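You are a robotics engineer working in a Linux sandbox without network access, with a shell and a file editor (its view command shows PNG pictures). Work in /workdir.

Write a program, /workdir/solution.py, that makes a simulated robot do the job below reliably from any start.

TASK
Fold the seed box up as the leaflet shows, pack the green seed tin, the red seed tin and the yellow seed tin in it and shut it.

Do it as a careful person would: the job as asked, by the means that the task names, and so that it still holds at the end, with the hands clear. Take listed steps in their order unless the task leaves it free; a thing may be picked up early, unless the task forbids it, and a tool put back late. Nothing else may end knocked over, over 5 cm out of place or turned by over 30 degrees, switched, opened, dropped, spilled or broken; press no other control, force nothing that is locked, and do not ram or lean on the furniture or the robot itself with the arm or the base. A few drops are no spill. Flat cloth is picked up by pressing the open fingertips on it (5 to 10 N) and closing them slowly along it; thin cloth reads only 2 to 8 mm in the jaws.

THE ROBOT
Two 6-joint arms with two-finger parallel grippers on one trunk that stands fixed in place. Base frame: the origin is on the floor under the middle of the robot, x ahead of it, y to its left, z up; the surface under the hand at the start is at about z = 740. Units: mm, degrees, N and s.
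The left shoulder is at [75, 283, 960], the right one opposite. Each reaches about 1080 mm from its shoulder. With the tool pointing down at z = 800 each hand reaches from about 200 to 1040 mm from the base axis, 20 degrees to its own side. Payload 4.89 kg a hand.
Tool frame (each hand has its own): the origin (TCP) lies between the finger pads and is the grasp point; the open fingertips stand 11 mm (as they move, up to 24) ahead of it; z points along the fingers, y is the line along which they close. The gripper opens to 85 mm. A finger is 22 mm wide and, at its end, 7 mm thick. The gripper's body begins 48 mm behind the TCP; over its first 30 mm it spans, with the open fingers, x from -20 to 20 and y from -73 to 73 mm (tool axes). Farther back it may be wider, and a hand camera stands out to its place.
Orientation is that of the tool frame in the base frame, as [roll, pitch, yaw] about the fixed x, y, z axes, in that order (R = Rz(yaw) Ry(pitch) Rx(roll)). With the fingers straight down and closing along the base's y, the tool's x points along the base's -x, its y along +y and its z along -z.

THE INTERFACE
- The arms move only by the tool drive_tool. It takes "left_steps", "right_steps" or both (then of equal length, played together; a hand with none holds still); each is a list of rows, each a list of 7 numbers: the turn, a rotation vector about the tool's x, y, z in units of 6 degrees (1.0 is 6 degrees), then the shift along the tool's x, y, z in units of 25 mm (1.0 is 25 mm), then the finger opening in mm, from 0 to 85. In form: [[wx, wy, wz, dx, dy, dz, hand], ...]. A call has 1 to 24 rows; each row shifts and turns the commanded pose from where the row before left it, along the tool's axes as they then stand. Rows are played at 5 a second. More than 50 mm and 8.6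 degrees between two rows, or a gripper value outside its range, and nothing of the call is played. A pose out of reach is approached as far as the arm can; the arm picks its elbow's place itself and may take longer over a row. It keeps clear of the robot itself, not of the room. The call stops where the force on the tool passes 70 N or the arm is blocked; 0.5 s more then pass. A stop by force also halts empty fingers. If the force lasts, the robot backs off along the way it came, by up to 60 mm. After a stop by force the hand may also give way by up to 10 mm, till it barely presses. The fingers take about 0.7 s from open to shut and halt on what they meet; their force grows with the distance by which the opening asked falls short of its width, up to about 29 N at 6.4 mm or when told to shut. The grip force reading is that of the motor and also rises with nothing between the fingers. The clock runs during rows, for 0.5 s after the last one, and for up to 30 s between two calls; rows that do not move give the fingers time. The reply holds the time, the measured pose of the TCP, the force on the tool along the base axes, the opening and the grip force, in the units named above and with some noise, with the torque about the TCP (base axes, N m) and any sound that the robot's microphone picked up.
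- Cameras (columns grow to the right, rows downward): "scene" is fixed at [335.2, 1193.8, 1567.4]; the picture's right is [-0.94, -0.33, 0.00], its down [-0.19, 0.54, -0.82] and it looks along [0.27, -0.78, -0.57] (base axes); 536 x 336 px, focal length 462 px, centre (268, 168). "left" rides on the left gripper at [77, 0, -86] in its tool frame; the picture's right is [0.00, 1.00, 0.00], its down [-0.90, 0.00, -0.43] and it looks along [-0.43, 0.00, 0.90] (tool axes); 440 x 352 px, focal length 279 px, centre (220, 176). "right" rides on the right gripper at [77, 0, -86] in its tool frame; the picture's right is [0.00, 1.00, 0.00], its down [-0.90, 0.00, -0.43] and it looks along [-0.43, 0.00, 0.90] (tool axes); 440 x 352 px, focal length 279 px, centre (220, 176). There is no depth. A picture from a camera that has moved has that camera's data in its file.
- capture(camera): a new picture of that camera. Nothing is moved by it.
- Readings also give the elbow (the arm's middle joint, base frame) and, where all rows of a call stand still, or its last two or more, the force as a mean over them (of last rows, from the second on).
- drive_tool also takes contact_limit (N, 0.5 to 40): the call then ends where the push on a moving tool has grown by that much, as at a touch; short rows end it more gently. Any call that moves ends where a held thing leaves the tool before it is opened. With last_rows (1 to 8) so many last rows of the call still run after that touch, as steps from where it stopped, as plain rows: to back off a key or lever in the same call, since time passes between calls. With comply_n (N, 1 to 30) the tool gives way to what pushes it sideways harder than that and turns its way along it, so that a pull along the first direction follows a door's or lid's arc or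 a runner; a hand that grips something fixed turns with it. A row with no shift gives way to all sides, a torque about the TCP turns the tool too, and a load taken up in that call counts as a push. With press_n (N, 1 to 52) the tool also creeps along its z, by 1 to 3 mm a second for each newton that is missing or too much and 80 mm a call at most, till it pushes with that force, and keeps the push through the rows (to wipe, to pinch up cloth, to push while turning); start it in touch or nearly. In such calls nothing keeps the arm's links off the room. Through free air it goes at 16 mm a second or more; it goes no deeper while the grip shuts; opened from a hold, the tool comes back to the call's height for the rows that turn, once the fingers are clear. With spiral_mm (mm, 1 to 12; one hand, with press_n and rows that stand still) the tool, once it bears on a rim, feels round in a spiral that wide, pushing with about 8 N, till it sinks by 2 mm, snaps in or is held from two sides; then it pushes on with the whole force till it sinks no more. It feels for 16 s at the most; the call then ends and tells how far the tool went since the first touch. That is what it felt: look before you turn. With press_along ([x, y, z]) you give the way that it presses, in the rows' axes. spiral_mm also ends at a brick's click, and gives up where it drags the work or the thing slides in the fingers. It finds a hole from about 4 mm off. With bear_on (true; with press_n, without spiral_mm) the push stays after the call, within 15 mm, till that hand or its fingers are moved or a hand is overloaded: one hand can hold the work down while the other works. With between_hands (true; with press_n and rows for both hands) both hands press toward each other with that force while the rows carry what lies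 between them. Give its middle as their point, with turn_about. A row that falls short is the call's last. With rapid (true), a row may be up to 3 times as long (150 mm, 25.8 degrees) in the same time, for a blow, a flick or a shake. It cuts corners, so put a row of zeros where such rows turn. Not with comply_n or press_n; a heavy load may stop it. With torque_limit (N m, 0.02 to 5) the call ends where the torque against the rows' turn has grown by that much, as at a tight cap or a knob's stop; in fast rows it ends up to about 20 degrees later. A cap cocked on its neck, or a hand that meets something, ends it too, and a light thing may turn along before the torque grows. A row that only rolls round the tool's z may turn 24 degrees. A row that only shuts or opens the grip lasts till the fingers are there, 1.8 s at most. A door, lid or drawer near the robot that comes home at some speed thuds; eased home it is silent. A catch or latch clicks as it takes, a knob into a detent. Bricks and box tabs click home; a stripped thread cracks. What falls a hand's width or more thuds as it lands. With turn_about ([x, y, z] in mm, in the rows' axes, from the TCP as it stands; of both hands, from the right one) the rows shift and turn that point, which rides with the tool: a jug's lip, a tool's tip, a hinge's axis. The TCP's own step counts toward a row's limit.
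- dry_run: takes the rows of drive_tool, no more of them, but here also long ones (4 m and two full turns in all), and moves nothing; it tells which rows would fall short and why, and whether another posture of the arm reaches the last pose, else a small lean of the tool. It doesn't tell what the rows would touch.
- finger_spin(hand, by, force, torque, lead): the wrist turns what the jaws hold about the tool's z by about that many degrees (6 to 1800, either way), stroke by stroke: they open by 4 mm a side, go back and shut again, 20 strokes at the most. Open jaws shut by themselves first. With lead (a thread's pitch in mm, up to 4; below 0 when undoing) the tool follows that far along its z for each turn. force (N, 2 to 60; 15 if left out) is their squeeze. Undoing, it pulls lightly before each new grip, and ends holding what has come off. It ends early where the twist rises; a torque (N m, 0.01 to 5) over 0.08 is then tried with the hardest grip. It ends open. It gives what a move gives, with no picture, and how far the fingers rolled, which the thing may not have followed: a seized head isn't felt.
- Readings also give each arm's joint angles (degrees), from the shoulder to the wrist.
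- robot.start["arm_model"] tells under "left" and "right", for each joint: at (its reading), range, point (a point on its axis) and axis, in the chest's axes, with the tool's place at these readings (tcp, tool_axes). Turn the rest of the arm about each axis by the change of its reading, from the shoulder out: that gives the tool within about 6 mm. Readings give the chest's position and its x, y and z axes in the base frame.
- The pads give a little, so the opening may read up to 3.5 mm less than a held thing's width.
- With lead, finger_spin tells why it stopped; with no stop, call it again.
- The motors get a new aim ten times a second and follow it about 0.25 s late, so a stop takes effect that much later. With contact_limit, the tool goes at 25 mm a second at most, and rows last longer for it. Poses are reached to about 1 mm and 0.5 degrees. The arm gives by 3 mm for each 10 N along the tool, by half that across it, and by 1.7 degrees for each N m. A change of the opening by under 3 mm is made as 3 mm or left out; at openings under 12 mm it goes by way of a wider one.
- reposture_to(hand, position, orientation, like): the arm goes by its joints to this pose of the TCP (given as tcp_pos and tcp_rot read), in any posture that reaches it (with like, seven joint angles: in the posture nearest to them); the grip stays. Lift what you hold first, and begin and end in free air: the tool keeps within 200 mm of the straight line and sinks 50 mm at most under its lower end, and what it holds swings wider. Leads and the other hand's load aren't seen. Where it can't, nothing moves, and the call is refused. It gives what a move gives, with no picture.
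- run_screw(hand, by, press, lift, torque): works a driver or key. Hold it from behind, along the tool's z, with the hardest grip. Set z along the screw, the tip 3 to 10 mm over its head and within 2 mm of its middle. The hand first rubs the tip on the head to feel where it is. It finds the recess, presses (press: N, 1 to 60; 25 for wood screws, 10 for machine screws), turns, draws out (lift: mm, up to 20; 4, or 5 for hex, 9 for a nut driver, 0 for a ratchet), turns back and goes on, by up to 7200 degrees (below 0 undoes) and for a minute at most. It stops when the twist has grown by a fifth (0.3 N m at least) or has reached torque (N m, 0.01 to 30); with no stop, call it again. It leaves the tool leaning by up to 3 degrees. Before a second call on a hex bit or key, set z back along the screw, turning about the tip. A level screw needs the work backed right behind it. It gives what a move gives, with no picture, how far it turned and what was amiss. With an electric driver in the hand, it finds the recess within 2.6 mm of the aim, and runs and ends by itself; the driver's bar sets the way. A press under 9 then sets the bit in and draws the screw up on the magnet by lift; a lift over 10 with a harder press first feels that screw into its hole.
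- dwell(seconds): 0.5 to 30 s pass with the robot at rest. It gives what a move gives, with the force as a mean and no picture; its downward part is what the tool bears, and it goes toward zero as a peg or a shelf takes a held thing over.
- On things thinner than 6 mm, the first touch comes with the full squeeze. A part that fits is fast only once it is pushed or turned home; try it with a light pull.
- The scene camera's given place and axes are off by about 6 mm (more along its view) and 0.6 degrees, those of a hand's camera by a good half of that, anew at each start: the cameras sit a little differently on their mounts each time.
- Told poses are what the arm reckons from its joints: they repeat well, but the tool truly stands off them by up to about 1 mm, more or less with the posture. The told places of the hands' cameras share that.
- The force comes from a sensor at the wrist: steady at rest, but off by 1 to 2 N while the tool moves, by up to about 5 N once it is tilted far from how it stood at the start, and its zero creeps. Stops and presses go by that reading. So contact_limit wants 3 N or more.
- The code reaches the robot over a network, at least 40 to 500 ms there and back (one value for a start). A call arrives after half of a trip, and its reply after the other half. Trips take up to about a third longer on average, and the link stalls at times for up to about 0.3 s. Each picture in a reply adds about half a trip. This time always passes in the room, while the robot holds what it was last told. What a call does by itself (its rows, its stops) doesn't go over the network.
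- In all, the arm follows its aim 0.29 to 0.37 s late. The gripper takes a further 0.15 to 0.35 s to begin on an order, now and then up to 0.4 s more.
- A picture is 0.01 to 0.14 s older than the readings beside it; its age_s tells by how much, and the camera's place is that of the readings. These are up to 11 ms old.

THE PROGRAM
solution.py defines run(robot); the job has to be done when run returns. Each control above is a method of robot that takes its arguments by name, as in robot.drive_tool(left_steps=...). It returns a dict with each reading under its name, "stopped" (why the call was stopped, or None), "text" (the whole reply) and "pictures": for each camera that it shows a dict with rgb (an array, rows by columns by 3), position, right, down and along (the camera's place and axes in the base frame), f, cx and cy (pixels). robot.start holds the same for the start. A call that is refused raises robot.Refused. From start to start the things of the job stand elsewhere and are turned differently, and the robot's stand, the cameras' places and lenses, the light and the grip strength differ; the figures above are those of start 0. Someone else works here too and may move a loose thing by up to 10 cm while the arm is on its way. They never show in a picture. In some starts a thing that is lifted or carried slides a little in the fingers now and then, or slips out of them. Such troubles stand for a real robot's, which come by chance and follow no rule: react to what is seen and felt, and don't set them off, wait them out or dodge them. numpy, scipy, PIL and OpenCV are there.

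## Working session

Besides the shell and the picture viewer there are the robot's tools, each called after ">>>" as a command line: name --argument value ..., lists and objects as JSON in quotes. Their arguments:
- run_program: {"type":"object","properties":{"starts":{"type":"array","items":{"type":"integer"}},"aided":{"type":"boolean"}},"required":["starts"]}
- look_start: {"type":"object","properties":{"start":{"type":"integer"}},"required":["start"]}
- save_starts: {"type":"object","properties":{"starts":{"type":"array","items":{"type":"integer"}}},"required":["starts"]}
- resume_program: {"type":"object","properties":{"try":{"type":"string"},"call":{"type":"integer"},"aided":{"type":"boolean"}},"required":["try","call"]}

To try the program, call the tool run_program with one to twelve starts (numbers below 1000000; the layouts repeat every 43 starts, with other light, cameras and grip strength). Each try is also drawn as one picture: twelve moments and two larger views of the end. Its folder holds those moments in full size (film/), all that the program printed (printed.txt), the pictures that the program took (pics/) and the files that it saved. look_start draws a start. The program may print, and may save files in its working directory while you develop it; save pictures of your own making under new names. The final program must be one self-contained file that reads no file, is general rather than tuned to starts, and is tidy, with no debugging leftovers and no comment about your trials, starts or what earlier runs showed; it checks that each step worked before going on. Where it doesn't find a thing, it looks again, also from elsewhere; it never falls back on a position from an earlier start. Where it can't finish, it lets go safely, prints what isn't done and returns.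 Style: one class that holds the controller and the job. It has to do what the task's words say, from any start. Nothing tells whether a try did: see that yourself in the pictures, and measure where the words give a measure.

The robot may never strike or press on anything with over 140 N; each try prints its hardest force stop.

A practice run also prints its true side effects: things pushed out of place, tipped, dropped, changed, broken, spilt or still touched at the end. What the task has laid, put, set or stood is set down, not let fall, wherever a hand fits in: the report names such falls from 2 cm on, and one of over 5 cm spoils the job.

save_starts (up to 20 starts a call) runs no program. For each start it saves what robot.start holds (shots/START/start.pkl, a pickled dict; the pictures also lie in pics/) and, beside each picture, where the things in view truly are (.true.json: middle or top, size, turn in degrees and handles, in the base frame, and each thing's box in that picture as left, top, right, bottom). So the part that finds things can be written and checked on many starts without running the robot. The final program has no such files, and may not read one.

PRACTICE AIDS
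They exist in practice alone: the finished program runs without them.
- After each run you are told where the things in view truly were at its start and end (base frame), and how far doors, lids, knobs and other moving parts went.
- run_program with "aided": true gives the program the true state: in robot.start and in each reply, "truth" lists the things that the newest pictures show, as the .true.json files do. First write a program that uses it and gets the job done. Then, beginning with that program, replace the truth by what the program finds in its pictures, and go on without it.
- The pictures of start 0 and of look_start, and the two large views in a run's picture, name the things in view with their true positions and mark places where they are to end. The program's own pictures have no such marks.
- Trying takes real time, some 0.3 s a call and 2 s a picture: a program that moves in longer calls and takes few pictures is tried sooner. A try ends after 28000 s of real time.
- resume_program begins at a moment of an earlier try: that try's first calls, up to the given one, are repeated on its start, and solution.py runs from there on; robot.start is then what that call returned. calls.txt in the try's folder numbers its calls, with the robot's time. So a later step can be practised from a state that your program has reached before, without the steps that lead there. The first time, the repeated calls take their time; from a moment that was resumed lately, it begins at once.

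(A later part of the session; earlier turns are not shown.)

>>> run_program --starts '[43,44,45,46,47,48,49,50]' --aided true

```text
start 43: the program ran to its end; ended at 983 s after 509 calls; force stops 0; side effects: none; picture: runs/053_start43/film.png
truly, at the start (base frame, mm): seed box middle [777.0, 216.0, 741.0], turned -3.0 degrees; seed tin middle [653.0, -119.0, 749.0], turned -137.0 degrees; seed box inside top [777.0, 218.0, 743.0], turned -3.0 degrees; seed tin middle [802.0, -133.0, 749.0], turned 127.0 degrees; seed tin middle [955.0, -119.0, 749.0], turned -72.0 degrees; seed box left back ear middle [660.0, 338.0, 741.0], turned to 0.0 degrees (shut 90.0, open 0.0); seed box left lid wing middle [676.0, 453.0, 741.0], turned to 0.0 degrees (shut 90.0, open 0.0); seed box back wall middle [782.0, 333.0, 741.0], turned to -0.0 degrees (shut 90.0, open 0.0); seed box lid middle [787.0, 445.0, 741.0], turned to 0.0 degrees (shut 90.0, open 0.0); seed box left side middle [655.0, 221.0, 741.0], turned to 0.0 degrees (shut 90.0, open 0.0); seed box lid flap middle [792.0, 552.0, 741.0], turned to 0.0 degrees (shut 90.0, open 0.0); seed box right lid wing middle [899.0, 443.0, 741.0], turned to 0.0 degrees (shut 90.0, open 0.0); seed box right back ear middle [904.0, 327.0, 741.0], turned to 0.0 degrees (shut 90.0, open 0.0); seed box right side middle [899.0, 211.0, 741.0], turned to 0.0 degrees (shut 90.0, open 0.0); seed box left front ear middle [650.0, 104.0, 741.0], turned to -0.0 degrees (shut 90.0, open 0.0); seed box front wall middle [772.0, 99.0, 741.0], turned to -0.0 degrees (shut 90.0, open 0.0)
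truly, at the end (base frame, mm): seed box middle [654.0, 193.0, 741.0], turned -2.0 degrees; seed tin middle [653.0, 240.0, 752.0], turned 178.0 degrees; seed box inside top [654.0, 195.0, 743.0], turned -2.0 degrees; seed tin middle [690.0, 160.0, 752.0], turned 88.0 degrees; seed tin middle [993.0, -107.0, 749.0], turned -72.0 degrees; seed box lid flap middle [663.0, 469.0, 889.0], turned to 57.4 degrees (shut 90.0, open 0.0); seed box lid middle [661.0, 398.0, 820.0], turned to -2.3 degrees (shut 90.0, open 0.0); seed box right lid wing middle [751.0, 387.0, 838.0], turned to 95.4 degrees (shut 90.0, open 0.0); seed box left lid wing middle [568.0, 393.0, 838.0], turned to 89.1 degrees (shut 90.0, open 0.0); leaflet middle [1093.0, 169.0, 873.0], turned -88.0 degrees
truly, parts that move: seed box left back ear turns from 90 (shut) to 0 (open) degrees: 0 at the start, -76.7 to 172.1 on the way, 99.2 at the end; seed box left lid wing turns from 90 (shut) to 0 (open) degrees: 0 at the start, -0.1 to 169.6 on the way, 89.1 at the end; seed box back wall turns from 90 (shut) to 0 (open) degrees: -0 at the start, -0 to 90.8 on the way, 36.1 at the end; seed box lid turns from 90 (shut) to 0 (open) degrees: 0 at the start, -6.5 to 0.2 on the way, -2.3 at the end; seed box left side turns from 90 (shut) to 0 (open) degrees: 0 at the start, -0.3 to 160.4 on the way, 90.2 at the end; seed box lid flap turns from 90 (shut) to 0 (open) degrees: 0 at the start, 0 to 104.4 on the way, 57.4 at the end; seed box right lid wing turns from 90 (shut) to 0 (open) degrees: 0 at the start, 0 to 171.9 on the way, 95.4 at the end; seed box right back ear turns from 90 (shut) to 0 (open) degrees: 0 at the start, -78.3 to 172 on the way, 98.6 at the end
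survey ok: call 3, 2s, real 7s
set_out ok: call 56, 108s, real 182s
fold_sides ok: call 89, 186s, real 346s
fold_ears ok: call 128, 298s, real 567s
fold_front ok: call 158, 383s, real 749s
fold_back_wall ok: call 180, 433s, real 831s
229 retry fold_flap()
fold_lid_flaps ok: call 253, 596s, real 1149s
289 blocked pack_next() a pose was out of reach
297 blocked pack_next() a pose was out of reach
305 blocked pack_next() a pose was out of reach
313 blocked pack_next() a pose was out of reach
321 blocked pack_next() a pose was out of reach
329 blocked pack_next() a pose was out of reach
337 blocked pack_next() a pose was out of reach
345 blocked pack_next() a pose was out of reach
353 blocked pack_next() a pose was out of reach
361 blocked pack_next() a pose was out of reach
369 blocked pack_next() a pose was out of reach
377 blocked pack_next() a pose was out of reach
385 blocked pack_next() a pose was out of reach
393 blocked pack_next() a pose was out of reach
401 blocked pack_next() a pose was out of reach
409 blocked pack_next() a pose was out of reach
417 blocked pack_next() a pose was out of reach
425 blocked pack_next() a pose was out of reach
433 blocked pack_next() a pose was out of reach
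441 blocked pack_next() a pose was out of reach
449 blocked pack_next() a pose was out of reach
457 blocked pack_next() a pose was out of reach
465 blocked pack_next() a pose was out of reach
473 blocked pack_next() a pose was out of reach
481 blocked pack_next() a pose was out of reach
489 blocked pack_next() a pose was out of reach
497 blocked pack_next() a pose was out of reach
Stopped: not all tins lie in the box. Not done: packing the tins, shutting the lid.
LLW=89 L=-2 LF=57 RLW=95

start 44: the program ran to its end; ended at 642 s after 292 calls; force stops 0; side effects: none; picture: runs/053_start44/film.png
truly, at the start (base frame, mm): seed box middle [686.0, 198.0, 741.0], turned 2.0 degrees; seed tin middle [597.0, -169.0, 749.0], turned -56.0 degrees; seed box inside top [685.0, 199.0, 743.0], turned 2.0 degrees; seed tin middle [771.0, -71.0, 749.0], turned 146.0 degrees; seed tin middle [874.0, -109.0, 749.0], turned 87.0 degrees; seed box back wall middle [681.0, 315.0, 741.0], turned to -0.0 degrees (shut 90.0, open 0.0); seed box lid middle [677.0, 427.0, 741.0], turned to 0.0 degrees (shut 90.0, open 0.0); seed box left back ear middle [559.0, 310.0, 741.0], turned to 0.0 degrees (shut 90.0, open 0.0); seed box right back ear middle [803.0, 319.0, 741.0], turned to 0.0 degrees (shut 90.0, open 0.0); seed box left lid wing middle [565.0, 426.0, 741.0], turned to 0.0 degrees (shut 90.0, open 0.0); seed box right lid wing middle [788.0, 435.0, 741.0], turned to 0.0 degrees (shut 90.0, open 0.0); seed box left side middle [563.0, 193.0, 741.0], turned to 0.0 degrees (shut 90.0, open 0.0); seed box right side middle [808.0, 203.0, 741.0], turned to 0.0 degrees (shut 90.0, open 0.0); seed box lid flap middle [672.0, 534.0, 741.0], turned to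 0.0 degrees (shut 90.0, open 0.0); seed box inner wall middle [692.0, 23.0, 741.0], turned to -0.0 degrees (shut 90.0, open 0.0); leaflet middle [991.0, 347.0, 873.0], turned -92.0 degrees
truly, at the end (base frame, mm): seed box middle [606.0, 228.0, 741.0], turned -2.0 degrees; seed box inside top [606.0, 230.0, 743.0], turned -2.0 degrees; seed box wall top middle [603.0, 139.0, 793.0], turned to 89.8 degrees (shut 90.0, open 0.0); seed box lid flap middle [603.0, 148.0, 771.0], turned to 87.2 degrees (shut 90.0, open 0.0); seed box lid middle [606.0, 235.0, 792.0], turned to 92.5 degrees (shut 90.0, open 0.0); seed box inner wall middle [603.0, 143.0, 767.0], turned to 89.4 degrees (shut 90.0, open 0.0); seed box front wall middle [603.0, 136.0, 767.0], turned to 89.4 degrees (shut 90.0, open 0.0); seed box left lid wing middle [514.0, 234.0, 772.0], turned to 90.1 degrees (shut 90.0, open 0.0); seed box left side middle [509.0, 231.0, 767.0], turned to 90.3 degrees (shut 90.0, open 0.0); seed box right lid wing middle [697.0, 229.0, 772.0], turned to 93.7 degrees (shut 90.0, open 0.0); seed box right side middle [702.0, 225.0, 767.0], turned to 90.5 degrees (shut 90.0, open 0.0); seed box left back ear middle [541.0, 318.0, 767.0], turned to 89.5 degrees (shut 90.0, open 0.0); seed box back wall middle [608.0, 320.0, 767.0], turned to 87.5 degrees (shut 90.0, open 0.0); seed box right back ear middle [676.0, 314.0, 767.0], turned to 89.5 degrees (shut 90.0, open 0.0)
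truly, parts that move: seed box back wall turns from 90 (shut) to 0 (open) degrees: -0 at the start, -0 to 90.8 on the way, 87.5 at the end; seed box lid turns from 90 (shut) to 0 (open) degrees: 0 at the start, -2.4 to 92.5 on the way, 92.5 at the end; seed box left back ear turns from 90 (shut) to 0 (open) degrees: 0 at the start, -76.3 to 172 on the way, 89.5 at the end; seed box right back ear turns from 90 (shut) to 0 (open) degrees: 0 at the start, -78.2 to 172.1 on the way, 89.5 at the end; seed box left lid wing turns from 90 (shut) to 0 (open) degrees: 0 at the start, 0 to 168.5 on the way, 90.1 at the end; seed box right lid wing turns from 90 (shut) to 0 (open) degrees: 0 at the start, 0 to 172 on the way, 93.7 at the end; seed box left side turns from 90 (shut) to 0 (open) degrees: 0 at the start, -0.4 to 160.5 on the way, 90.3 at the end; seed box right side turns from 90 (shut) to 0 (open) degrees: 0 at the start, 0 to 160.9 on the way, 90.5 at the end
survey ok: call 3, 2s, real 9s
set_out ok: call 39, 68s, real 109s
fold_sides ok: call 72, 141s, real 259s
fold_ears ok: call 110, 248s, real 459s
fold_front ok: call 140, 328s, real 611s
fold_back_wall ok: call 152, 360s, real 669s
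fold_lid_flaps ok: call 218, 494s, real 922s
pack ok: call 265, 589s, real 1048s
shut ok: call 292, 642s, real 1142s
The box is folded, packed and shut.
FW=89 IW=89 LFE=90 LLW=90 LS=90 L=92 LF=87 RFE=90 RLW=94 RS=90 WT=90

start 45: the program ran to its end; ended at 894 s after 512 calls; force stops 0; side effects: none; picture: runs/053_start45/film.png
truly, at the start (base frame, mm): seed box middle [824.0, 218.0, 741.0], turned 13.0 degrees; seed tin middle [682.0, -64.0, 749.0], turned 140.0 degrees; seed box inside top [824.0, 220.0, 743.0], turned 13.0 degrees; seed tin middle [818.0, -199.0, 749.0], turned 114.0 degrees; seed tin middle [1012.0, -67.0, 749.0], turned 151.0 degrees; seed box left back ear middle [680.0, 305.0, 741.0], turned to 0.0 degrees (shut 90.0, open 0.0); seed box left lid wing middle [664.0, 421.0, 741.0], turned to 0.0 degrees (shut 90.0, open 0.0); seed box left side middle [705.0, 191.0, 741.0], turned to 0.0 degrees (shut 90.0, open 0.0); seed box back wall middle [799.0, 333.0, 741.0], turned to -0.0 degrees (shut 90.0, open 0.0); seed box lid middle [774.0, 442.0, 741.0], turned to 0.0 degrees (shut 90.0, open 0.0); seed box lid flap middle [751.0, 547.0, 741.0], turned to 0.0 degrees (shut 90.0, open 0.0); seed box left front ear middle [731.0, 77.0, 741.0], turned to -0.0 degrees (shut 90.0, open 0.0); seed box right lid wing middle [883.0, 470.0, 741.0], turned to 0.0 degrees (shut 90.0, open 0.0); seed box right back ear middle [918.0, 359.0, 741.0], turned to 0.0 degrees (shut 90.0, open 0.0); seed box front wall middle [850.0, 104.0, 741.0], turned to -0.0 degrees (shut 90.0, open 0.0); seed box right side middle [944.0, 245.0, 741.0], turned to 0.0 degrees (shut 90.0, open 0.0)
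truly, at the end (base frame, mm): seed box middle [709.0, 148.0, 741.0], turned 0.0 degrees; seed tin middle [706.0, 194.0, 752.0], turned -180.0 degrees; seed box inside top [709.0, 150.0, 743.0], turned 0.0 degrees; seed tin middle [745.0, 119.0, 752.0], turned 90.0 degrees; seed tin middle [993.0, -101.0, 749.0], turned 151.0 degrees; seed box lid flap middle [707.0, 425.0, 890.0], turned to 54.0 degrees (shut 90.0, open 0.0); seed box lid middle [708.0, 353.0, 820.0], turned to -1.5 degrees (shut 90.0, open 0.0); seed box left lid wing middle [616.0, 344.0, 838.0], turned to 89.7 degrees (shut 90.0, open 0.0); seed box right lid wing middle [799.0, 345.0, 838.0], turned to 92.6 degrees (shut 90.0, open 0.0)
truly, parts that move: seed box left back ear turns from 90 (shut) to 0 (open) degrees: 0 at the start, -75.4 to 172.1 on the way, 98.4 at the end; seed box left lid wing turns from 90 (shut) to 0 (open) degrees: 0 at the start, -0.2 to 166.9 on the way, 89.7 at the end; seed box left side turns from 90 (shut) to 0 (open) degrees: 0 at the start, -0.2 to 160 on the way, 90.1 at the end; seed box back wall turns from 90 (shut) to 0 (open) degrees: -0 at the start, -0 to 90.2 on the way, 35.8 at the end; seed box lid turns from 90 (shut) to 0 (open) degrees: 0 at the start, -2.2 to 8.9 on the way, -1.5 at the end; seed box lid flap turns from 90 (shut) to 0 (open) degrees: 0 at the start, 0 to 98.3 on the way, 54 at the end; seed box left front ear turns from 90 (shut) to 0 (open) degrees: -0 at the start, -75.5 to 162.3 on the way, 89.6 at the end; seed box right lid wing turns from 90 (shut) to 0 (open) degrees: 0 at the start, 0 to 167.4 on the way, 92.6 at the end
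survey ok: call 3, 2s, real 7s
set_out ok: call 67, 112s, real 188s
fold_sides ok: call 100, 185s, real 329s
fold_ears ok: call 139, 290s, real 531s
fold_front ok: call 169, 371s, real 704s
fold_back_wall ok: call 182, 404s, real 753s
231 retry fold_flap()
fold_lid_flaps ok: call 255, 554s, real 1031s
292 blocked pack_next() a pose was out of reach
300 blocked pack_next() a pose was out of reach
308 blocked pack_next() a pose was out of reach
316 blocked pack_next() a pose was out of reach
324 blocked pack_next() a pose was out of reach
332 blocked pack_next() a pose was out of reach
340 blocked pack_next() a pose was out of reach
348 blocked pack_next() a pose was out of reach
356 blocked pack_next() a pose was out of reach
364 blocked pack_next() a pose was out of reach
372 blocked pack_next() a pose was out of reach
380 blocked pack_next() a pose was out of reach
388 blocked pack_next() a pose was out of reach
396 blocked pack_next() a pose was out of reach
404 blocked pack_next() a pose was out of reach
412 blocked pack_next() a pose was out of reach
420 blocked pack_next() a pose was out of reach
428 blocked pack_next() a pose was out of reach
436 blocked pack_next() a pose was out of reach
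444 blocked pack_next() a pose was out of reach
452 blocked pack_next() a pose was out of reach
460 blocked pack_next() a pose was out of reach
468 blocked pack_next() a pose was out of reach
476 blocked pack_next() a pose was out of reach
484 blocked pack_next() a pose was out of reach
492 blocked pack_next() a pose was out of reach
500 blocked pack_next() a pose was out of reach
Stopped: not all tins lie in the box. Not done: packing the tins, shutting the lid.
LLW=90 L=-2 LF=54 RLW=93

start 46: the program ran to its end; ended at 694 s after 316 calls; force stops 0; side effects: none; picture: runs/053_start46/film.png
truly, at the start (base frame, mm): seed box middle [743.0, 218.0, 741.0], turned 12.0 degrees; seed tin middle [639.0, -25.0, 749.0], turned 3.0 degrees; seed box inside top [742.0, 220.0, 743.0], turned 12.0 degrees; seed tin middle [740.0, -133.0, 749.0], turned -123.0 degrees; seed tin middle [859.0, -180.0, 749.0], turned 107.0 degrees; seed box left back ear middle [598.0, 306.0, 741.0], turned to 0.0 degrees (shut 90.0, open 0.0); seed box left side middle [623.0, 192.0, 741.0], turned to 0.0 degrees (shut 90.0, open 0.0); seed box left front ear middle [649.0, 77.0, 741.0], turned to -0.0 degrees (shut 90.0, open 0.0); seed box left lid wing middle [583.0, 421.0, 741.0], turned to 0.0 degrees (shut 90.0, open 0.0); seed box back wall middle [717.0, 332.0, 741.0], turned to -0.0 degrees (shut 90.0, open 0.0); seed box lid middle [693.0, 442.0, 741.0], turned to 0.0 degrees (shut 90.0, open 0.0); seed box front wall middle [768.0, 103.0, 741.0], turned to -0.0 degrees (shut 90.0, open 0.0); seed box wall top middle [774.0, 75.0, 741.0], turned to -0.0 degrees (shut 90.0, open 0.0); seed box inner wall middle [780.0, 47.0, 741.0], turned to -0.0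 degrees (shut 90.0, open 0.0); seed box right back ear middle [837.0, 358.0, 741.0], turned to 0.0 degrees (shut 90.0, open 0.0); seed box right side middle [862.0, 244.0, 741.0], turned to 0.0 degrees (shut 90.0, open 0.0)
truly, at the end (base frame, mm): seed box middle [612.0, 231.0, 741.0], turned 0.0 degrees; seed box inside top [612.0, 232.0, 743.0], turned 0.0 degrees; seed box wall top middle [612.0, 142.0, 793.0], turned to 85.9 degrees (shut 90.0, open 0.0); seed box lid flap middle [612.0, 150.0, 770.0], turned to 86.8 degrees (shut 90.0, open 0.0); seed box lid middle [611.0, 238.0, 792.0], turned to 92.9 degrees (shut 90.0, open 0.0); seed box inner wall middle [612.0, 146.0, 768.0], turned to 93.3 degrees (shut 90.0, open 0.0); seed box front wall middle [612.0, 139.0, 767.0], turned to 89.5 degrees (shut 90.0, open 0.0); seed box left lid wing middle [519.0, 234.0, 772.0], turned to 89.8 degrees (shut 90.0, open 0.0); seed box left side middle [515.0, 230.0, 767.0], turned to 90.3 degrees (shut 90.0, open 0.0); seed box right lid wing middle [702.0, 235.0, 772.0], turned to 93.3 degrees (shut 90.0, open 0.0); seed box right side middle [708.0, 231.0, 767.0], turned to 90.2 degrees (shut 90.0, open 0.0); seed box left back ear middle [543.0, 319.0, 767.0], turned to 89.5 degrees (shut 90.0, open 0.0); seed box back wall middle [611.0, 323.0, 767.0], turned to 87.5 degrees (shut 90.0, open 0.0); seed box right back ear middle [679.0, 320.0, 767.0], turned to 89.5 degrees (shut 90.0, open 0.0)
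truly, parts that move: seed box left back ear turns from 90 (shut) to 0 (open) degrees: 0 at the start, -75.3 to 172 on the way, 89.5 at the end; seed box left side turns from 90 (shut) to 0 (open) degrees: 0 at the start, -0.2 to 160.2 on the way, 90.3 at the end; seed box left front ear turns from 90 (shut) to 0 (open) degrees: -0 at the start, -76.1 to 161.3 on the way, 89.6 at the end; seed box left lid wing turns from 90 (shut) to 0 (open) degrees: 0 at the start, -0.1 to 168.4 on the way, 89.8 at the end; seed box back wall turns from 90 (shut) to 0 (open) degrees: -0 at the start, -0 to 90.8 on the way, 87.5 at the end; seed box lid turns from 90 (shut) to 0 (open) degrees: 0 at the start, -2.4 to 92.9 on the way, 92.9 at the end; seed box front wall turns from 90 (shut) to 0 (open) degrees: -0 at the start, -0 to 90.5 on the way, 89.5 at the end; seed box wall top turns from 90 (shut) to 0 (open) degrees: -0 at the start, -0 to 97.5 on the way, 85.9 at the end
survey ok: call 3, 2s, real 6s
set_out ok: call 65, 116s, real 180s
fold_sides ok: call 98, 190s, real 316s
fold_ears ok: call 136, 298s, real 515s
fold_front ok: call 166, 380s, real 677s
fold_back_wall ok: call 178, 412s, real 730s
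fold_lid_flaps ok: call 243, 549s, real 987s
pack ok: call 290, 642s, real 1109s
shut ok: call 316, 693s, real 1194s
The box is folded, packed and shut.
FW=90 IW=93 LFE=90 LLW=90 LS=90 L=93 LF=87 RFE=90 RLW=93 RS=90 WT=86

start 47: the program ran to its end; ended at 1268 s after 606 calls; force stops 0; side effects: none; picture: runs/053_start47/film.png
truly, at the start (base frame, mm): seed box middle [773.0, 283.0, 741.0], turned 12.0 degrees; seed tin middle [699.0, -137.0, 749.0], turned -146.0 degrees; seed box inside top [773.0, 284.0, 743.0], turned 12.0 degrees; seed tin middle [729.0, -10.0, 749.0], turned -55.0 degrees; seed tin middle [864.0, -192.0, 749.0], turned -153.0 degrees; seed box left back ear middle [629.0, 371.0, 741.0], turned to 0.0 degrees (shut 90.0, open 0.0); seed box left lid wing middle [614.0, 486.0, 741.0], turned to 0.0 degrees (shut 90.0, open 0.0); seed box back wall middle [748.0, 397.0, 741.0], turned to -0.0 degrees (shut 90.0, open 0.0); seed box lid middle [724.0, 507.0, 741.0], turned to 0.0 degrees (shut 90.0, open 0.0); seed box left side middle [654.0, 257.0, 741.0], turned to 0.0 degrees (shut 90.0, open 0.0); seed box lid flap middle [702.0, 612.0, 741.0], turned to 0.0 degrees (shut 90.0, open 0.0); seed box right lid wing middle [833.0, 534.0, 741.0], turned to 0.0 degrees (shut 90.0, open 0.0); seed box right back ear middle [867.0, 423.0, 741.0], turned to 0.0 degrees (shut 90.0, open 0.0); seed box left front ear middle [679.0, 142.0, 741.0], turned to -0.0 degrees (shut 90.0, open 0.0); seed box inner wall middle [810.0, 112.0, 741.0], turned to -0.0 degrees (shut 90.0, open 0.0); seed box right side middle [892.0, 309.0, 741.0], turned to 0.0 degrees (shut 90.0, open 0.0)
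truly, at the end (base frame, mm): seed box middle [708.0, 149.0, 741.0], turned 1.0 degrees; seed tin middle [707.0, 166.0, 752.0], turned -179.0 degrees; seed box inside top [708.0, 151.0, 743.0], turned 1.0 degrees; seed tin middle [845.0, -83.0, 749.0], turned -59.0 degrees; seed tin middle [864.0, -192.0, 749.0], turned -153.0 degrees; seed box lid flap middle [705.0, 430.0, 887.0], turned to 49.9 degrees (shut 90.0, open 0.0); seed box inner wall middle [709.0, 53.0, 793.0], turned to 59.6 degrees (shut 90.0, open 0.0); seed box wall top middle [710.0, 27.0, 785.0], turned to 57.1 degrees (shut 90.0, open 0.0); seed box front wall middle [710.0, 42.0, 762.0], turned to 51.3 degrees (shut 90.0, open 0.0); seed box left side middle [612.0, 148.0, 767.0], turned to 90.5 degrees (shut 90.0, open 0.0); seed box right side middle [805.0, 150.0, 767.0], turned to 90.5 degrees (shut 90.0, open 0.0); seed box left back ear middle [640.0, 233.0, 767.0], turned to 98.6 degrees (shut 90.0, open 0.0); seed box lid middle [706.0, 355.0, 819.0], turned to -2.3 degrees (shut 90.0, open 0.0); seed box left lid wing middle [614.0, 346.0, 837.0], turned to 89.4 degrees (shut 90.0, open 0.0); seed box right lid wing middle [797.0, 348.0, 837.0], turned to 94.6 degrees (shut 90.0, open 0.0); seed box right back ear middle [776.0, 234.0, 767.0], turned to 98.6 degrees (shut 90.0, open 0.0)
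truly, parts that move: seed box left back ear turns from 90 (shut) to 0 (open) degrees: 0 at the start, -75.8 to 172 on the way, 98.6 at the end; seed box left lid wing turns from 90 (shut) to 0 (open) degrees: 0 at the start, -0.4 to 168.8 on the way, 89.4 at the end; seed box back wall turns from 90 (shut) to 0 (open) degrees: -0 at the start, -0 to 90.7 on the way, 35.5 at the end; seed box lid turns from 90 (shut) to 0 (open) degrees: 0 at the start, -5.7 to 8.5 on the way, -2.3 at the end; seed box left side turns from 90 (shut) to 0 (open) degrees: 0 at the start, -0.2 to 160.4 on the way, 90.5 at the end; seed box lid flap turns from 90 (shut) to 0 (open) degrees: 0 at the start, 0 to 95.3 on the way, 49.9 at the end; seed box right lid wing turns from 90 (shut) to 0 (open) degrees: 0 at the start, 0 to 172 on the way, 94.6 at the end; seed box right back ear turns from 90 (shut) to 0 (open) degrees: 0 at the start, -78.1 to 172 on the way, 98.6 at the end
survey ok: call 3, 2s, real 7s
set_out ok: call 76, 129s, real 219s
fold_sides ok: call 109, 203s, real 371s
fold_ears ok: call 148, 308s, real 579s
fold_front ok: call 180, 393s, real 753s
fold_back_wall ok: call 193, 425s, real 808s
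fold_lid_flaps ok: call 258, 560s, real 1069s
Stopped: not all tins lie in the box. Not done: packing the tins, shutting the lid.
FW=51 IW=60 LBE=99 LFE=88 LLW=89 LS=90 L=-2 LF=50 RLW=95 RS=90 WT=57

start 48: the program ran to its end; ended at 675 s after 317 calls; force stops 0; side effects: none; picture: runs/053_start48/film.png
truly, at the start (base frame, mm): seed box middle [829.0, 102.0, 741.0], turned 23.0 degrees; seed tin middle [751.0, -225.0, 749.0], turned -167.0 degrees; seed box inside top [828.0, 104.0, 743.0], turned 23.0 degrees; seed tin middle [715.0, -110.0, 749.0], turned 125.0 degrees; seed tin middle [956.0, -222.0, 749.0], turned -109.0 degrees; seed box left lid wing middle [635.0, 273.0, 741.0], turned to 0.0 degrees (shut 90.0, open 0.0); seed box left back ear middle [671.0, 162.0, 741.0], turned to 0.0 degrees (shut 90.0, open 0.0); seed box lid middle [739.0, 313.0, 741.0], turned to 0.0 degrees (shut 90.0, open 0.0); seed box back wall middle [783.0, 210.0, 741.0], turned to -0.0 degrees (shut 90.0, open 0.0); seed box lid flap middle [697.0, 412.0, 741.0], turned to 0.0 degrees (shut 90.0, open 0.0); seed box left side middle [716.0, 54.0, 741.0], turned to 0.0 degrees (shut 90.0, open 0.0); seed box right lid wing middle [841.0, 360.0, 741.0], turned to 0.0 degrees (shut 90.0, open 0.0); seed box left front ear middle [762.0, -54.0, 741.0], turned to -0.0 degrees (shut 90.0, open 0.0); seed box right back ear middle [895.0, 257.0, 741.0], turned to 0.0 degrees (shut 90.0, open 0.0); seed box right side middle [941.0, 150.0, 741.0], turned to 0.0 degrees (shut 90.0, open 0.0); seed box front wall middle [875.0, -6.0, 741.0], turned to -0.0 degrees (shut 90.0, open 0.0)
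truly, at the end (base frame, mm): seed box middle [757.0, 83.0, 741.0], turned 1.0 degrees; seed box inside top [757.0, 84.0, 743.0], turned 1.0 degrees; seed box wall top middle [758.0, -6.0, 793.0], turned to 89.3 degrees (shut 90.0, open 0.0); seed box lid flap middle [758.0, 3.0, 770.0], turned to 86.7 degrees (shut 90.0, open 0.0); seed box lid middle [757.0, 90.0, 792.0], turned to 93.0 degrees (shut 90.0, open 0.0); seed box inner wall middle [758.0, -2.0, 768.0], turned to 89.9 degrees (shut 90.0, open 0.0); seed box front wall middle [758.0, -9.0, 767.0], turned to 89.4 degrees (shut 90.0, open 0.0); seed box left lid wing middle [664.0, 86.0, 772.0], turned to 89.6 degrees (shut 90.0, open 0.0); seed box left side middle [660.0, 82.0, 767.0], turned to 90.1 degrees (shut 90.0, open 0.0); seed box right lid wing middle [848.0, 88.0, 772.0], turned to 92.6 degrees (shut 90.0, open 0.0); seed box right side middle [853.0, 84.0, 767.0], turned to 90.1 degrees (shut 90.0, open 0.0); seed box left back ear middle [688.0, 170.0, 767.0], turned to 89.5 degrees (shut 90.0, open 0.0); seed box back wall middle [756.0, 175.0, 767.0], turned to 87.6 degrees (shut 90.0, open 0.0); seed box right back ear middle [824.0, 172.0, 767.0], turned to 89.5 degrees (shut 90.0, open 0.0)
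truly, parts that move: seed box left lid wing turns from 90 (shut) to 0 (open) degrees: 0 at the start, -0.7 to 168.9 on the way, 89.6 at the end; seed box left back ear turns from 90 (shut) to 0 (open) degrees: 0 at the start, -76.2 to 172 on the way, 89.5 at the end; seed box lid turns from 90 (shut) to 0 (open) degrees: 0 at the start, -2.3 to 93 on the way, 93 at the end; seed box back wall turns from 90 (shut) to 0 (open) degrees: -0 at the start, -0 to 90.8 on the way, 87.6 at the end; seed box lid flap turns from 90 (shut) to 0 (open) degrees: 0 at the start, 0 to 99.5 on the way, 86.7 at the end; seed box left side turns from 90 (shut) to 0 (open) degrees: 0 at the start, -0.3 to 160.3 on the way, 90.1 at the end; seed box right lid wing turns from 90 (shut) to 0 (open) degrees: 0 at the start, 0 to 170.1 on the way, 92.6 at the end; seed box left front ear turns from 90 (shut) to 0 (open) degrees: -0 at the start, -76.3 to 162.3 on the way, 89.6 at the end
survey ok: call 3, 2s, real 6s
set_out ok: call 65, 112s, real 192s
fold_sides ok: call 98, 185s, real 343s
fold_ears ok: call 137, 289s, real 548s
fold_front ok: call 167, 371s, real 714s
fold_back_wall ok: call 179, 402s, real 773s
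fold_lid_flaps ok: call 245, 537s, real 1026s
pack ok: call 291, 625s, real 1145s
shut ok: call 317, 675s, real 1237s
The box is folded, packed and shut.
FW=89 IW=90 LFE=90 LLW=90 LS=90 L=93 LF=87 RFE=90 RLW=93 RS=90 WT=89

start 49: the program ran to its end; ended at 925 s after 486 calls; force stops 0; side effects: none; picture: runs/053_start49/film.png
truly, at the start (base frame, mm): seed box middle [669.0, 110.0, 741.0], turned 20.0 degrees; seed tin middle [596.0, -236.0, 749.0], turned 80.0 degrees; seed box inside top [668.0, 112.0, 743.0], turned 20.0 degrees; seed tin middle [767.0, -185.0, 749.0], turned -127.0 degrees; seed tin middle [908.0, -241.0, 749.0], turned 93.0 degrees; seed box left back ear middle [514.0, 179.0, 741.0], turned to 0.0 degrees (shut 90.0, open 0.0); seed box left side middle [554.0, 69.0, 741.0], turned to 0.0 degrees (shut 90.0, open 0.0); seed box back wall middle [629.0, 220.0, 741.0], turned to -0.0 degrees (shut 90.0, open 0.0); seed box left lid wing middle [485.0, 291.0, 741.0], turned to 0.0 degrees (shut 90.0, open 0.0); seed box left front ear middle [593.0, -42.0, 741.0], turned to -0.0 degrees (shut 90.0, open 0.0); seed box lid middle [591.0, 326.0, 741.0], turned to 0.0 degrees (shut 90.0, open 0.0); seed box front wall middle [708.0, 0.0, 741.0], turned to -0.0 degrees (shut 90.0, open 0.0); seed box right back ear middle [744.0, 261.0, 741.0], turned to 0.0 degrees (shut 90.0, open 0.0); seed box right side middle [784.0, 151.0, 741.0], turned to 0.0 degrees (shut 90.0, open 0.0); seed box wall top middle [718.0, -28.0, 741.0], turned to -0.0 degrees (shut 90.0, open 0.0); seed box inner wall middle [727.0, -54.0, 741.0], turned to -0.0 degrees (shut 90.0, open 0.0)
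truly, at the end (base frame, mm): seed box middle [606.0, 236.0, 741.0], turned 0.0 degrees; seed box inside top [606.0, 237.0, 743.0], turned 0.0 degrees; seed tin middle [987.0, -237.0, 749.0], turned 93.0 degrees; seed box lid flap middle [605.0, 509.0, 896.0], turned to 50.5 degrees (shut 90.0, open 0.0); seed box lid middle [605.0, 438.0, 823.0], turned to -0.3 degrees (shut 90.0, open 0.0); seed box left lid wing middle [513.0, 428.0, 841.0], turned to 90.2 degrees (shut 90.0, open 0.0); seed box right lid wing middle [695.0, 430.0, 841.0], turned to 94.6 degrees (shut 90.0, open 0.0)
truly, parts that move: seed box left back ear turns from 90 (shut) to 0 (open) degrees: 0 at the start, -76 to 172 on the way, 99 at the end; seed box left side turns from 90 (shut) to 0 (open) degrees: 0 at the start, -0.3 to 160.5 on the way, 90.2 at the end; seed box back wall turns from 90 (shut) to 0 (open) degrees: -0 at the start, -0 to 90.8 on the way, 36.7 at the end; seed box left lid wing turns from 90 (shut) to 0 (open) degrees: 0 at the start, -0.7 to 168.2 on the way, 90.2 at the end; seed box left front ear turns from 90 (shut) to 0 (open) degrees: -0 at the start, -77 to 161.4 on the way, 89.6 at the end; seed box lid turns from 90 (shut) to 0 (open) degrees: 0 at the start, -2.2 to 8 on the way, -0.3 at the end; seed box front wall turns from 90 (shut) to 0 (open) degrees: -0 at the start, -0 to 90.5 on the way, 89.4 at the end; seed box right back ear turns from 90 (shut) to 0 (open) degrees: 0 at the start, -77.8 to 172 on the way, 98.4 at the end
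survey ok: call 3, 2s, real 7s
set_out ok: call 60, 108s, real 188s
fold_sides ok: call 93, 185s, real 349s
fold_ears ok: call 132, 294s, real 569s
fold_front ok: call 162, 378s, real 742s
fold_back_wall ok: call 174, 411s, real 800s
fold_lid_flaps ok: call 240, 551s, real 1071s
290 blocked pack_next() a pose was out of reach
298 blocked pack_next() a pose was out of reach
306 blocked pack_next() a pose was out of reach
314 blocked pack_next() a pose was out of reach
322 blocked pack_next() a pose was out of reach
330 blocked pack_next() a pose was out of reach
338 blocked pack_next() a pose was out of reach
346 blocked pack_next() a pose was out of reach
354 blocked pack_next() a pose was out of reach
362 blocked pack_next() a pose was out of reach
370 blocked pack_next() a pose was out of reach
378 blocked pack_next() a pose was out of reach
386 blocked pack_next() a pose was out of reach
394 blocked pack_next() a pose was out of reach
402 blocked pack_next() a pose was out of reach
410 blocked pack_next() a pose was out of reach
418 blocked pack_next() a pose was out of reach
426 blocked pack_next() a pose was out of reach
434 blocked pack_next() a pose was out of reach
442 blocked pack_next() a pose was out of reach
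450 blocked pack_next() a pose was out of reach
458 blocked pack_next() a pose was out of reach
466 blocked pack_next() a pose was out of reach
474 blocked pack_next() a pose was out of reach
Stopped: not all tins lie in the box. Not done: packing the tins, shutting the lid.
LLW=90 L=-0 LF=50 RLW=95

start 50: the program ran to its end; ended at 826 s after 367 calls; force stops 0; side effects: none; picture: runs/053_start50/film.png
truly, at the start (base frame, mm): seed box middle [803.0, 146.0, 741.0], turned 28.0 degrees; seed tin middle [893.0, -138.0, 749.0], turned -9.0 degrees; seed box inside top [802.0, 148.0, 743.0], turned 28.0 degrees; seed tin middle [677.0, -127.0, 749.0], turned -131.0 degrees; seed tin middle [838.0, -261.0, 749.0], turned 142.0 degrees; seed box left lid wing middle [596.0, 300.0, 741.0], turned to 0.0 degrees (shut 90.0, open 0.0); seed box left back ear middle [641.0, 193.0, 741.0], turned to 0.0 degrees (shut 90.0, open 0.0); seed box lid middle [696.0, 349.0, 741.0], turned to 0.0 degrees (shut 90.0, open 0.0); seed box left side middle [695.0, 90.0, 741.0], turned to 0.0 degrees (shut 90.0, open 0.0); seed box back wall middle [748.0, 250.0, 741.0], turned to -0.0 degrees (shut 90.0, open 0.0); seed box lid flap middle [646.0, 445.0, 741.0], turned to 0.0 degrees (shut 90.0, open 0.0); seed box left front ear middle [749.0, -14.0, 741.0], turned to -0.0 degrees (shut 90.0, open 0.0); seed box right lid wing middle [794.0, 404.0, 741.0], turned to 0.0 degrees (shut 90.0, open 0.0)
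truly, at the end (base frame, mm): seed box middle [662.0, 198.0, 741.0], turned 1.0 degrees; seed box inside top [662.0, 199.0, 743.0], turned 1.0 degrees; seed box wall top middle [663.0, 109.0, 793.0], turned to 90.3 degrees (shut 90.0, open 0.0); seed box lid flap middle [663.0, 118.0, 771.0], turned to 87.0 degrees (shut 90.0, open 0.0); seed box lid middle [662.0, 205.0, 792.0], turned to 92.7 degrees (shut 90.0, open 0.0); seed box inner wall middle [663.0, 113.0, 767.0], turned to 88.9 degrees (shut 90.0, open 0.0); seed box front wall middle [663.0, 106.0, 767.0], turned to 89.4 degrees (shut 90.0, open 0.0); seed box left lid wing middle [569.0, 201.0, 772.0], turned to 87.9 degrees (shut 90.0, open 0.0); seed box left side middle [565.0, 197.0, 767.0], turned to 89.3 degrees (shut 90.0, open 0.0); seed box right lid wing middle [753.0, 203.0, 772.0], turned to 92.3 degrees (shut 90.0, open 0.0); seed box right side middle [759.0, 199.0, 767.0], turned to 90.2 degrees (shut 90.0, open 0.0); seed box left back ear middle [593.0, 285.0, 767.0], turned to 89.4 degrees (shut 90.0, open 0.0); seed box back wall middle [661.0, 290.0, 767.0], turned to 87.5 degrees (shut 90.0, open 0.0); seed box right back ear middle [729.0, 287.0, 767.0], turned to 89.5 degrees (shut 90.0, open 0.0)
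truly, parts that move: seed box left lid wing turns from 90 (shut) to 0 (open) degrees: 0 at the start, -0.2 to 168.3 on the way, 87.9 at the end; seed box left back ear turns from 90 (shut) to 0 (open) degrees: 0 at the start, -75.8 to 172 on the way, 89.4 at the end; seed box lid turns from 90 (shut) to 0 (open) degrees: 0 at the start, -3.9 to 92.7 on the way, 92.7 at the end; seed box left side turns from 90 (shut) to 0 (open) degrees: 0 at the start, -0.5 to 160.2 on the way, 89.3 at the end; seed box back wall turns from 90 (shut) to 0 (open) degrees: -0 at the start, -0 to 90.8 on the way, 87.5 at the end; seed box lid flap turns from 90 (shut) to 0 (open) degrees: 0 at the start, 0 to 100.5 on the way, 87 at the end; seed box left front ear turns from 90 (shut) to 0 (open) degrees: -0 at the start, -76.1 to 163 on the way, 89.6 at the end; seed box right lid wing turns from 90 (shut) to 0 (open) degrees: 0 at the start, 0 to 168.5 on the way, 92.3 at the end
survey ok: call 3, 2s, real 6s
set_out ok: call 60, 111s, real 179s
fold_sides ok: call 93, 189s, real 319s
fold_ears ok: call 132, 299s, real 526s
fold_front ok: call 162, 384s, real 698s
fold_back_wall ok: call 174, 417s, real 746s
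fold_lid_flaps ok: call 239, 558s, real 1005s
pack ok: call 288, 658s, real 1140s
313 retry shut_lid()
340 retry shut_lid()
shut ok: call 367, 826s, real 1450s
The box is folded, packed and shut.
FW=89 IW=89 LFE=90 LLW=88 LS=89 L=93 LF=87 RFE=90 RLW=92 RS=90 WT=90
```

```bash
cd /workdir; for s in 43 45 49; do echo == $s; grep -B9 -m1 "out of reach" runs/053_start$s/log.txt | cut -c1-330; done
```

```text
== 43
285 663 press<slide_tin press=8 |r6 (347,-286,25.4) w0.0 e(-1.3,-0.4,4.1) F(-3.9,-2.3,7.9) 
286 664 release<travel |r3 (350,-285,37.7) w0.0 e(-0.7,-0.3,-2.1) 
287 668 travel<look |r15 (-39.0,-50.0,228) w85.2 e(1.1,-0.1,2.4) 
288 668 look<slide_tin CAP right 
      tin green (655,242) -2 (85.8,57.4) whole err(2.0,2.2) -0
      tin red (692,161) 88 (89.3,57.2) whole err(1.9,1.4) -0
      fit (653,193,-2.2) m89 s0.98 err(-1.0,-0.2,-0.3) BW=34 F=57 NW=93 NBE=103 FW=96 FBE=101
   == pack_next() -> False
## 288 pack_next real 1246s
289 673 travel<look_at_tin |r13 (285,-302,213) w85.2 e(-29.5,24.6,1.7) >> None ['right hand out of reach, approached as far as the arm can: row 12 (row 12: joint 3 at its end (1 is at the sho'] 
== 45
288 616 press<slide_tin press=8 |r6 (278,-251,25.8) w0.0 e(0.5,0.7,4.6) F(-0.1,2.5,7.4) 
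289 617 release<travel |r3 (279,-251,41.2) w0.0 
290 621 travel<look |r13 (-38.0,-48.3,225) w85.1 e(2.0,1.7,-0.1) 
291 621 look<slide_tin CAP right 
      tin green (706,197) 0 (87.3,57.7) whole err(0.3,2.5) 0
      tin red (747,120) -90 (89.2,58.8) whole err(1.6,0.8) 0
      fit (708,147,0.4) m91 s1.00 err(-1.4,-0.9,-0.1) BW=33 F=54 NW=92 NBE=103 FW=90 FBE=101
   == pack_next() -> False
## 291 pack_next real 1129s
292 623 travel<look_at_tin |r13 (147,-157,216) w85.1 e(-153,87.4,5.0) >> None ['right hand out of reach, approached as far as the arm can: row 7 (row 7: joint 3 at its end (1 is at the shoul'] 
== 49
      fit (604,234,0.3) m82 s0.93 err(-2.3,-1.2,-0.1) BW=36 F=50 NW=93 NBE=103 FW=93 FBE=99
   == pack_next() -> False
## 286 pack_next real 1209s
287 654 travel<park_left |l2 (0.3,370,270) w0.0 
288 658 travel<look_at_tin |r16 (339,-504,210) w85.3 e(-1.1,-1.1,-2.4) 
289 658 look_at_tin<slide_tin CAP right 
      tin yellow (987,-236) -87 (85.9,55.1) whole err(0.3,0.6) -0
   == pack_next() -> False
## 289 pack_next real 1216s
290 659 travel<look_at_tin |r3 (349,-503,210) w85.3 e(-31.6,-2.7,-1.7) >> None ['right hand out of reach, approached as far as the arm can: row 1 (row 1: joint 3 at its end (1 is at the shoul'] 
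```

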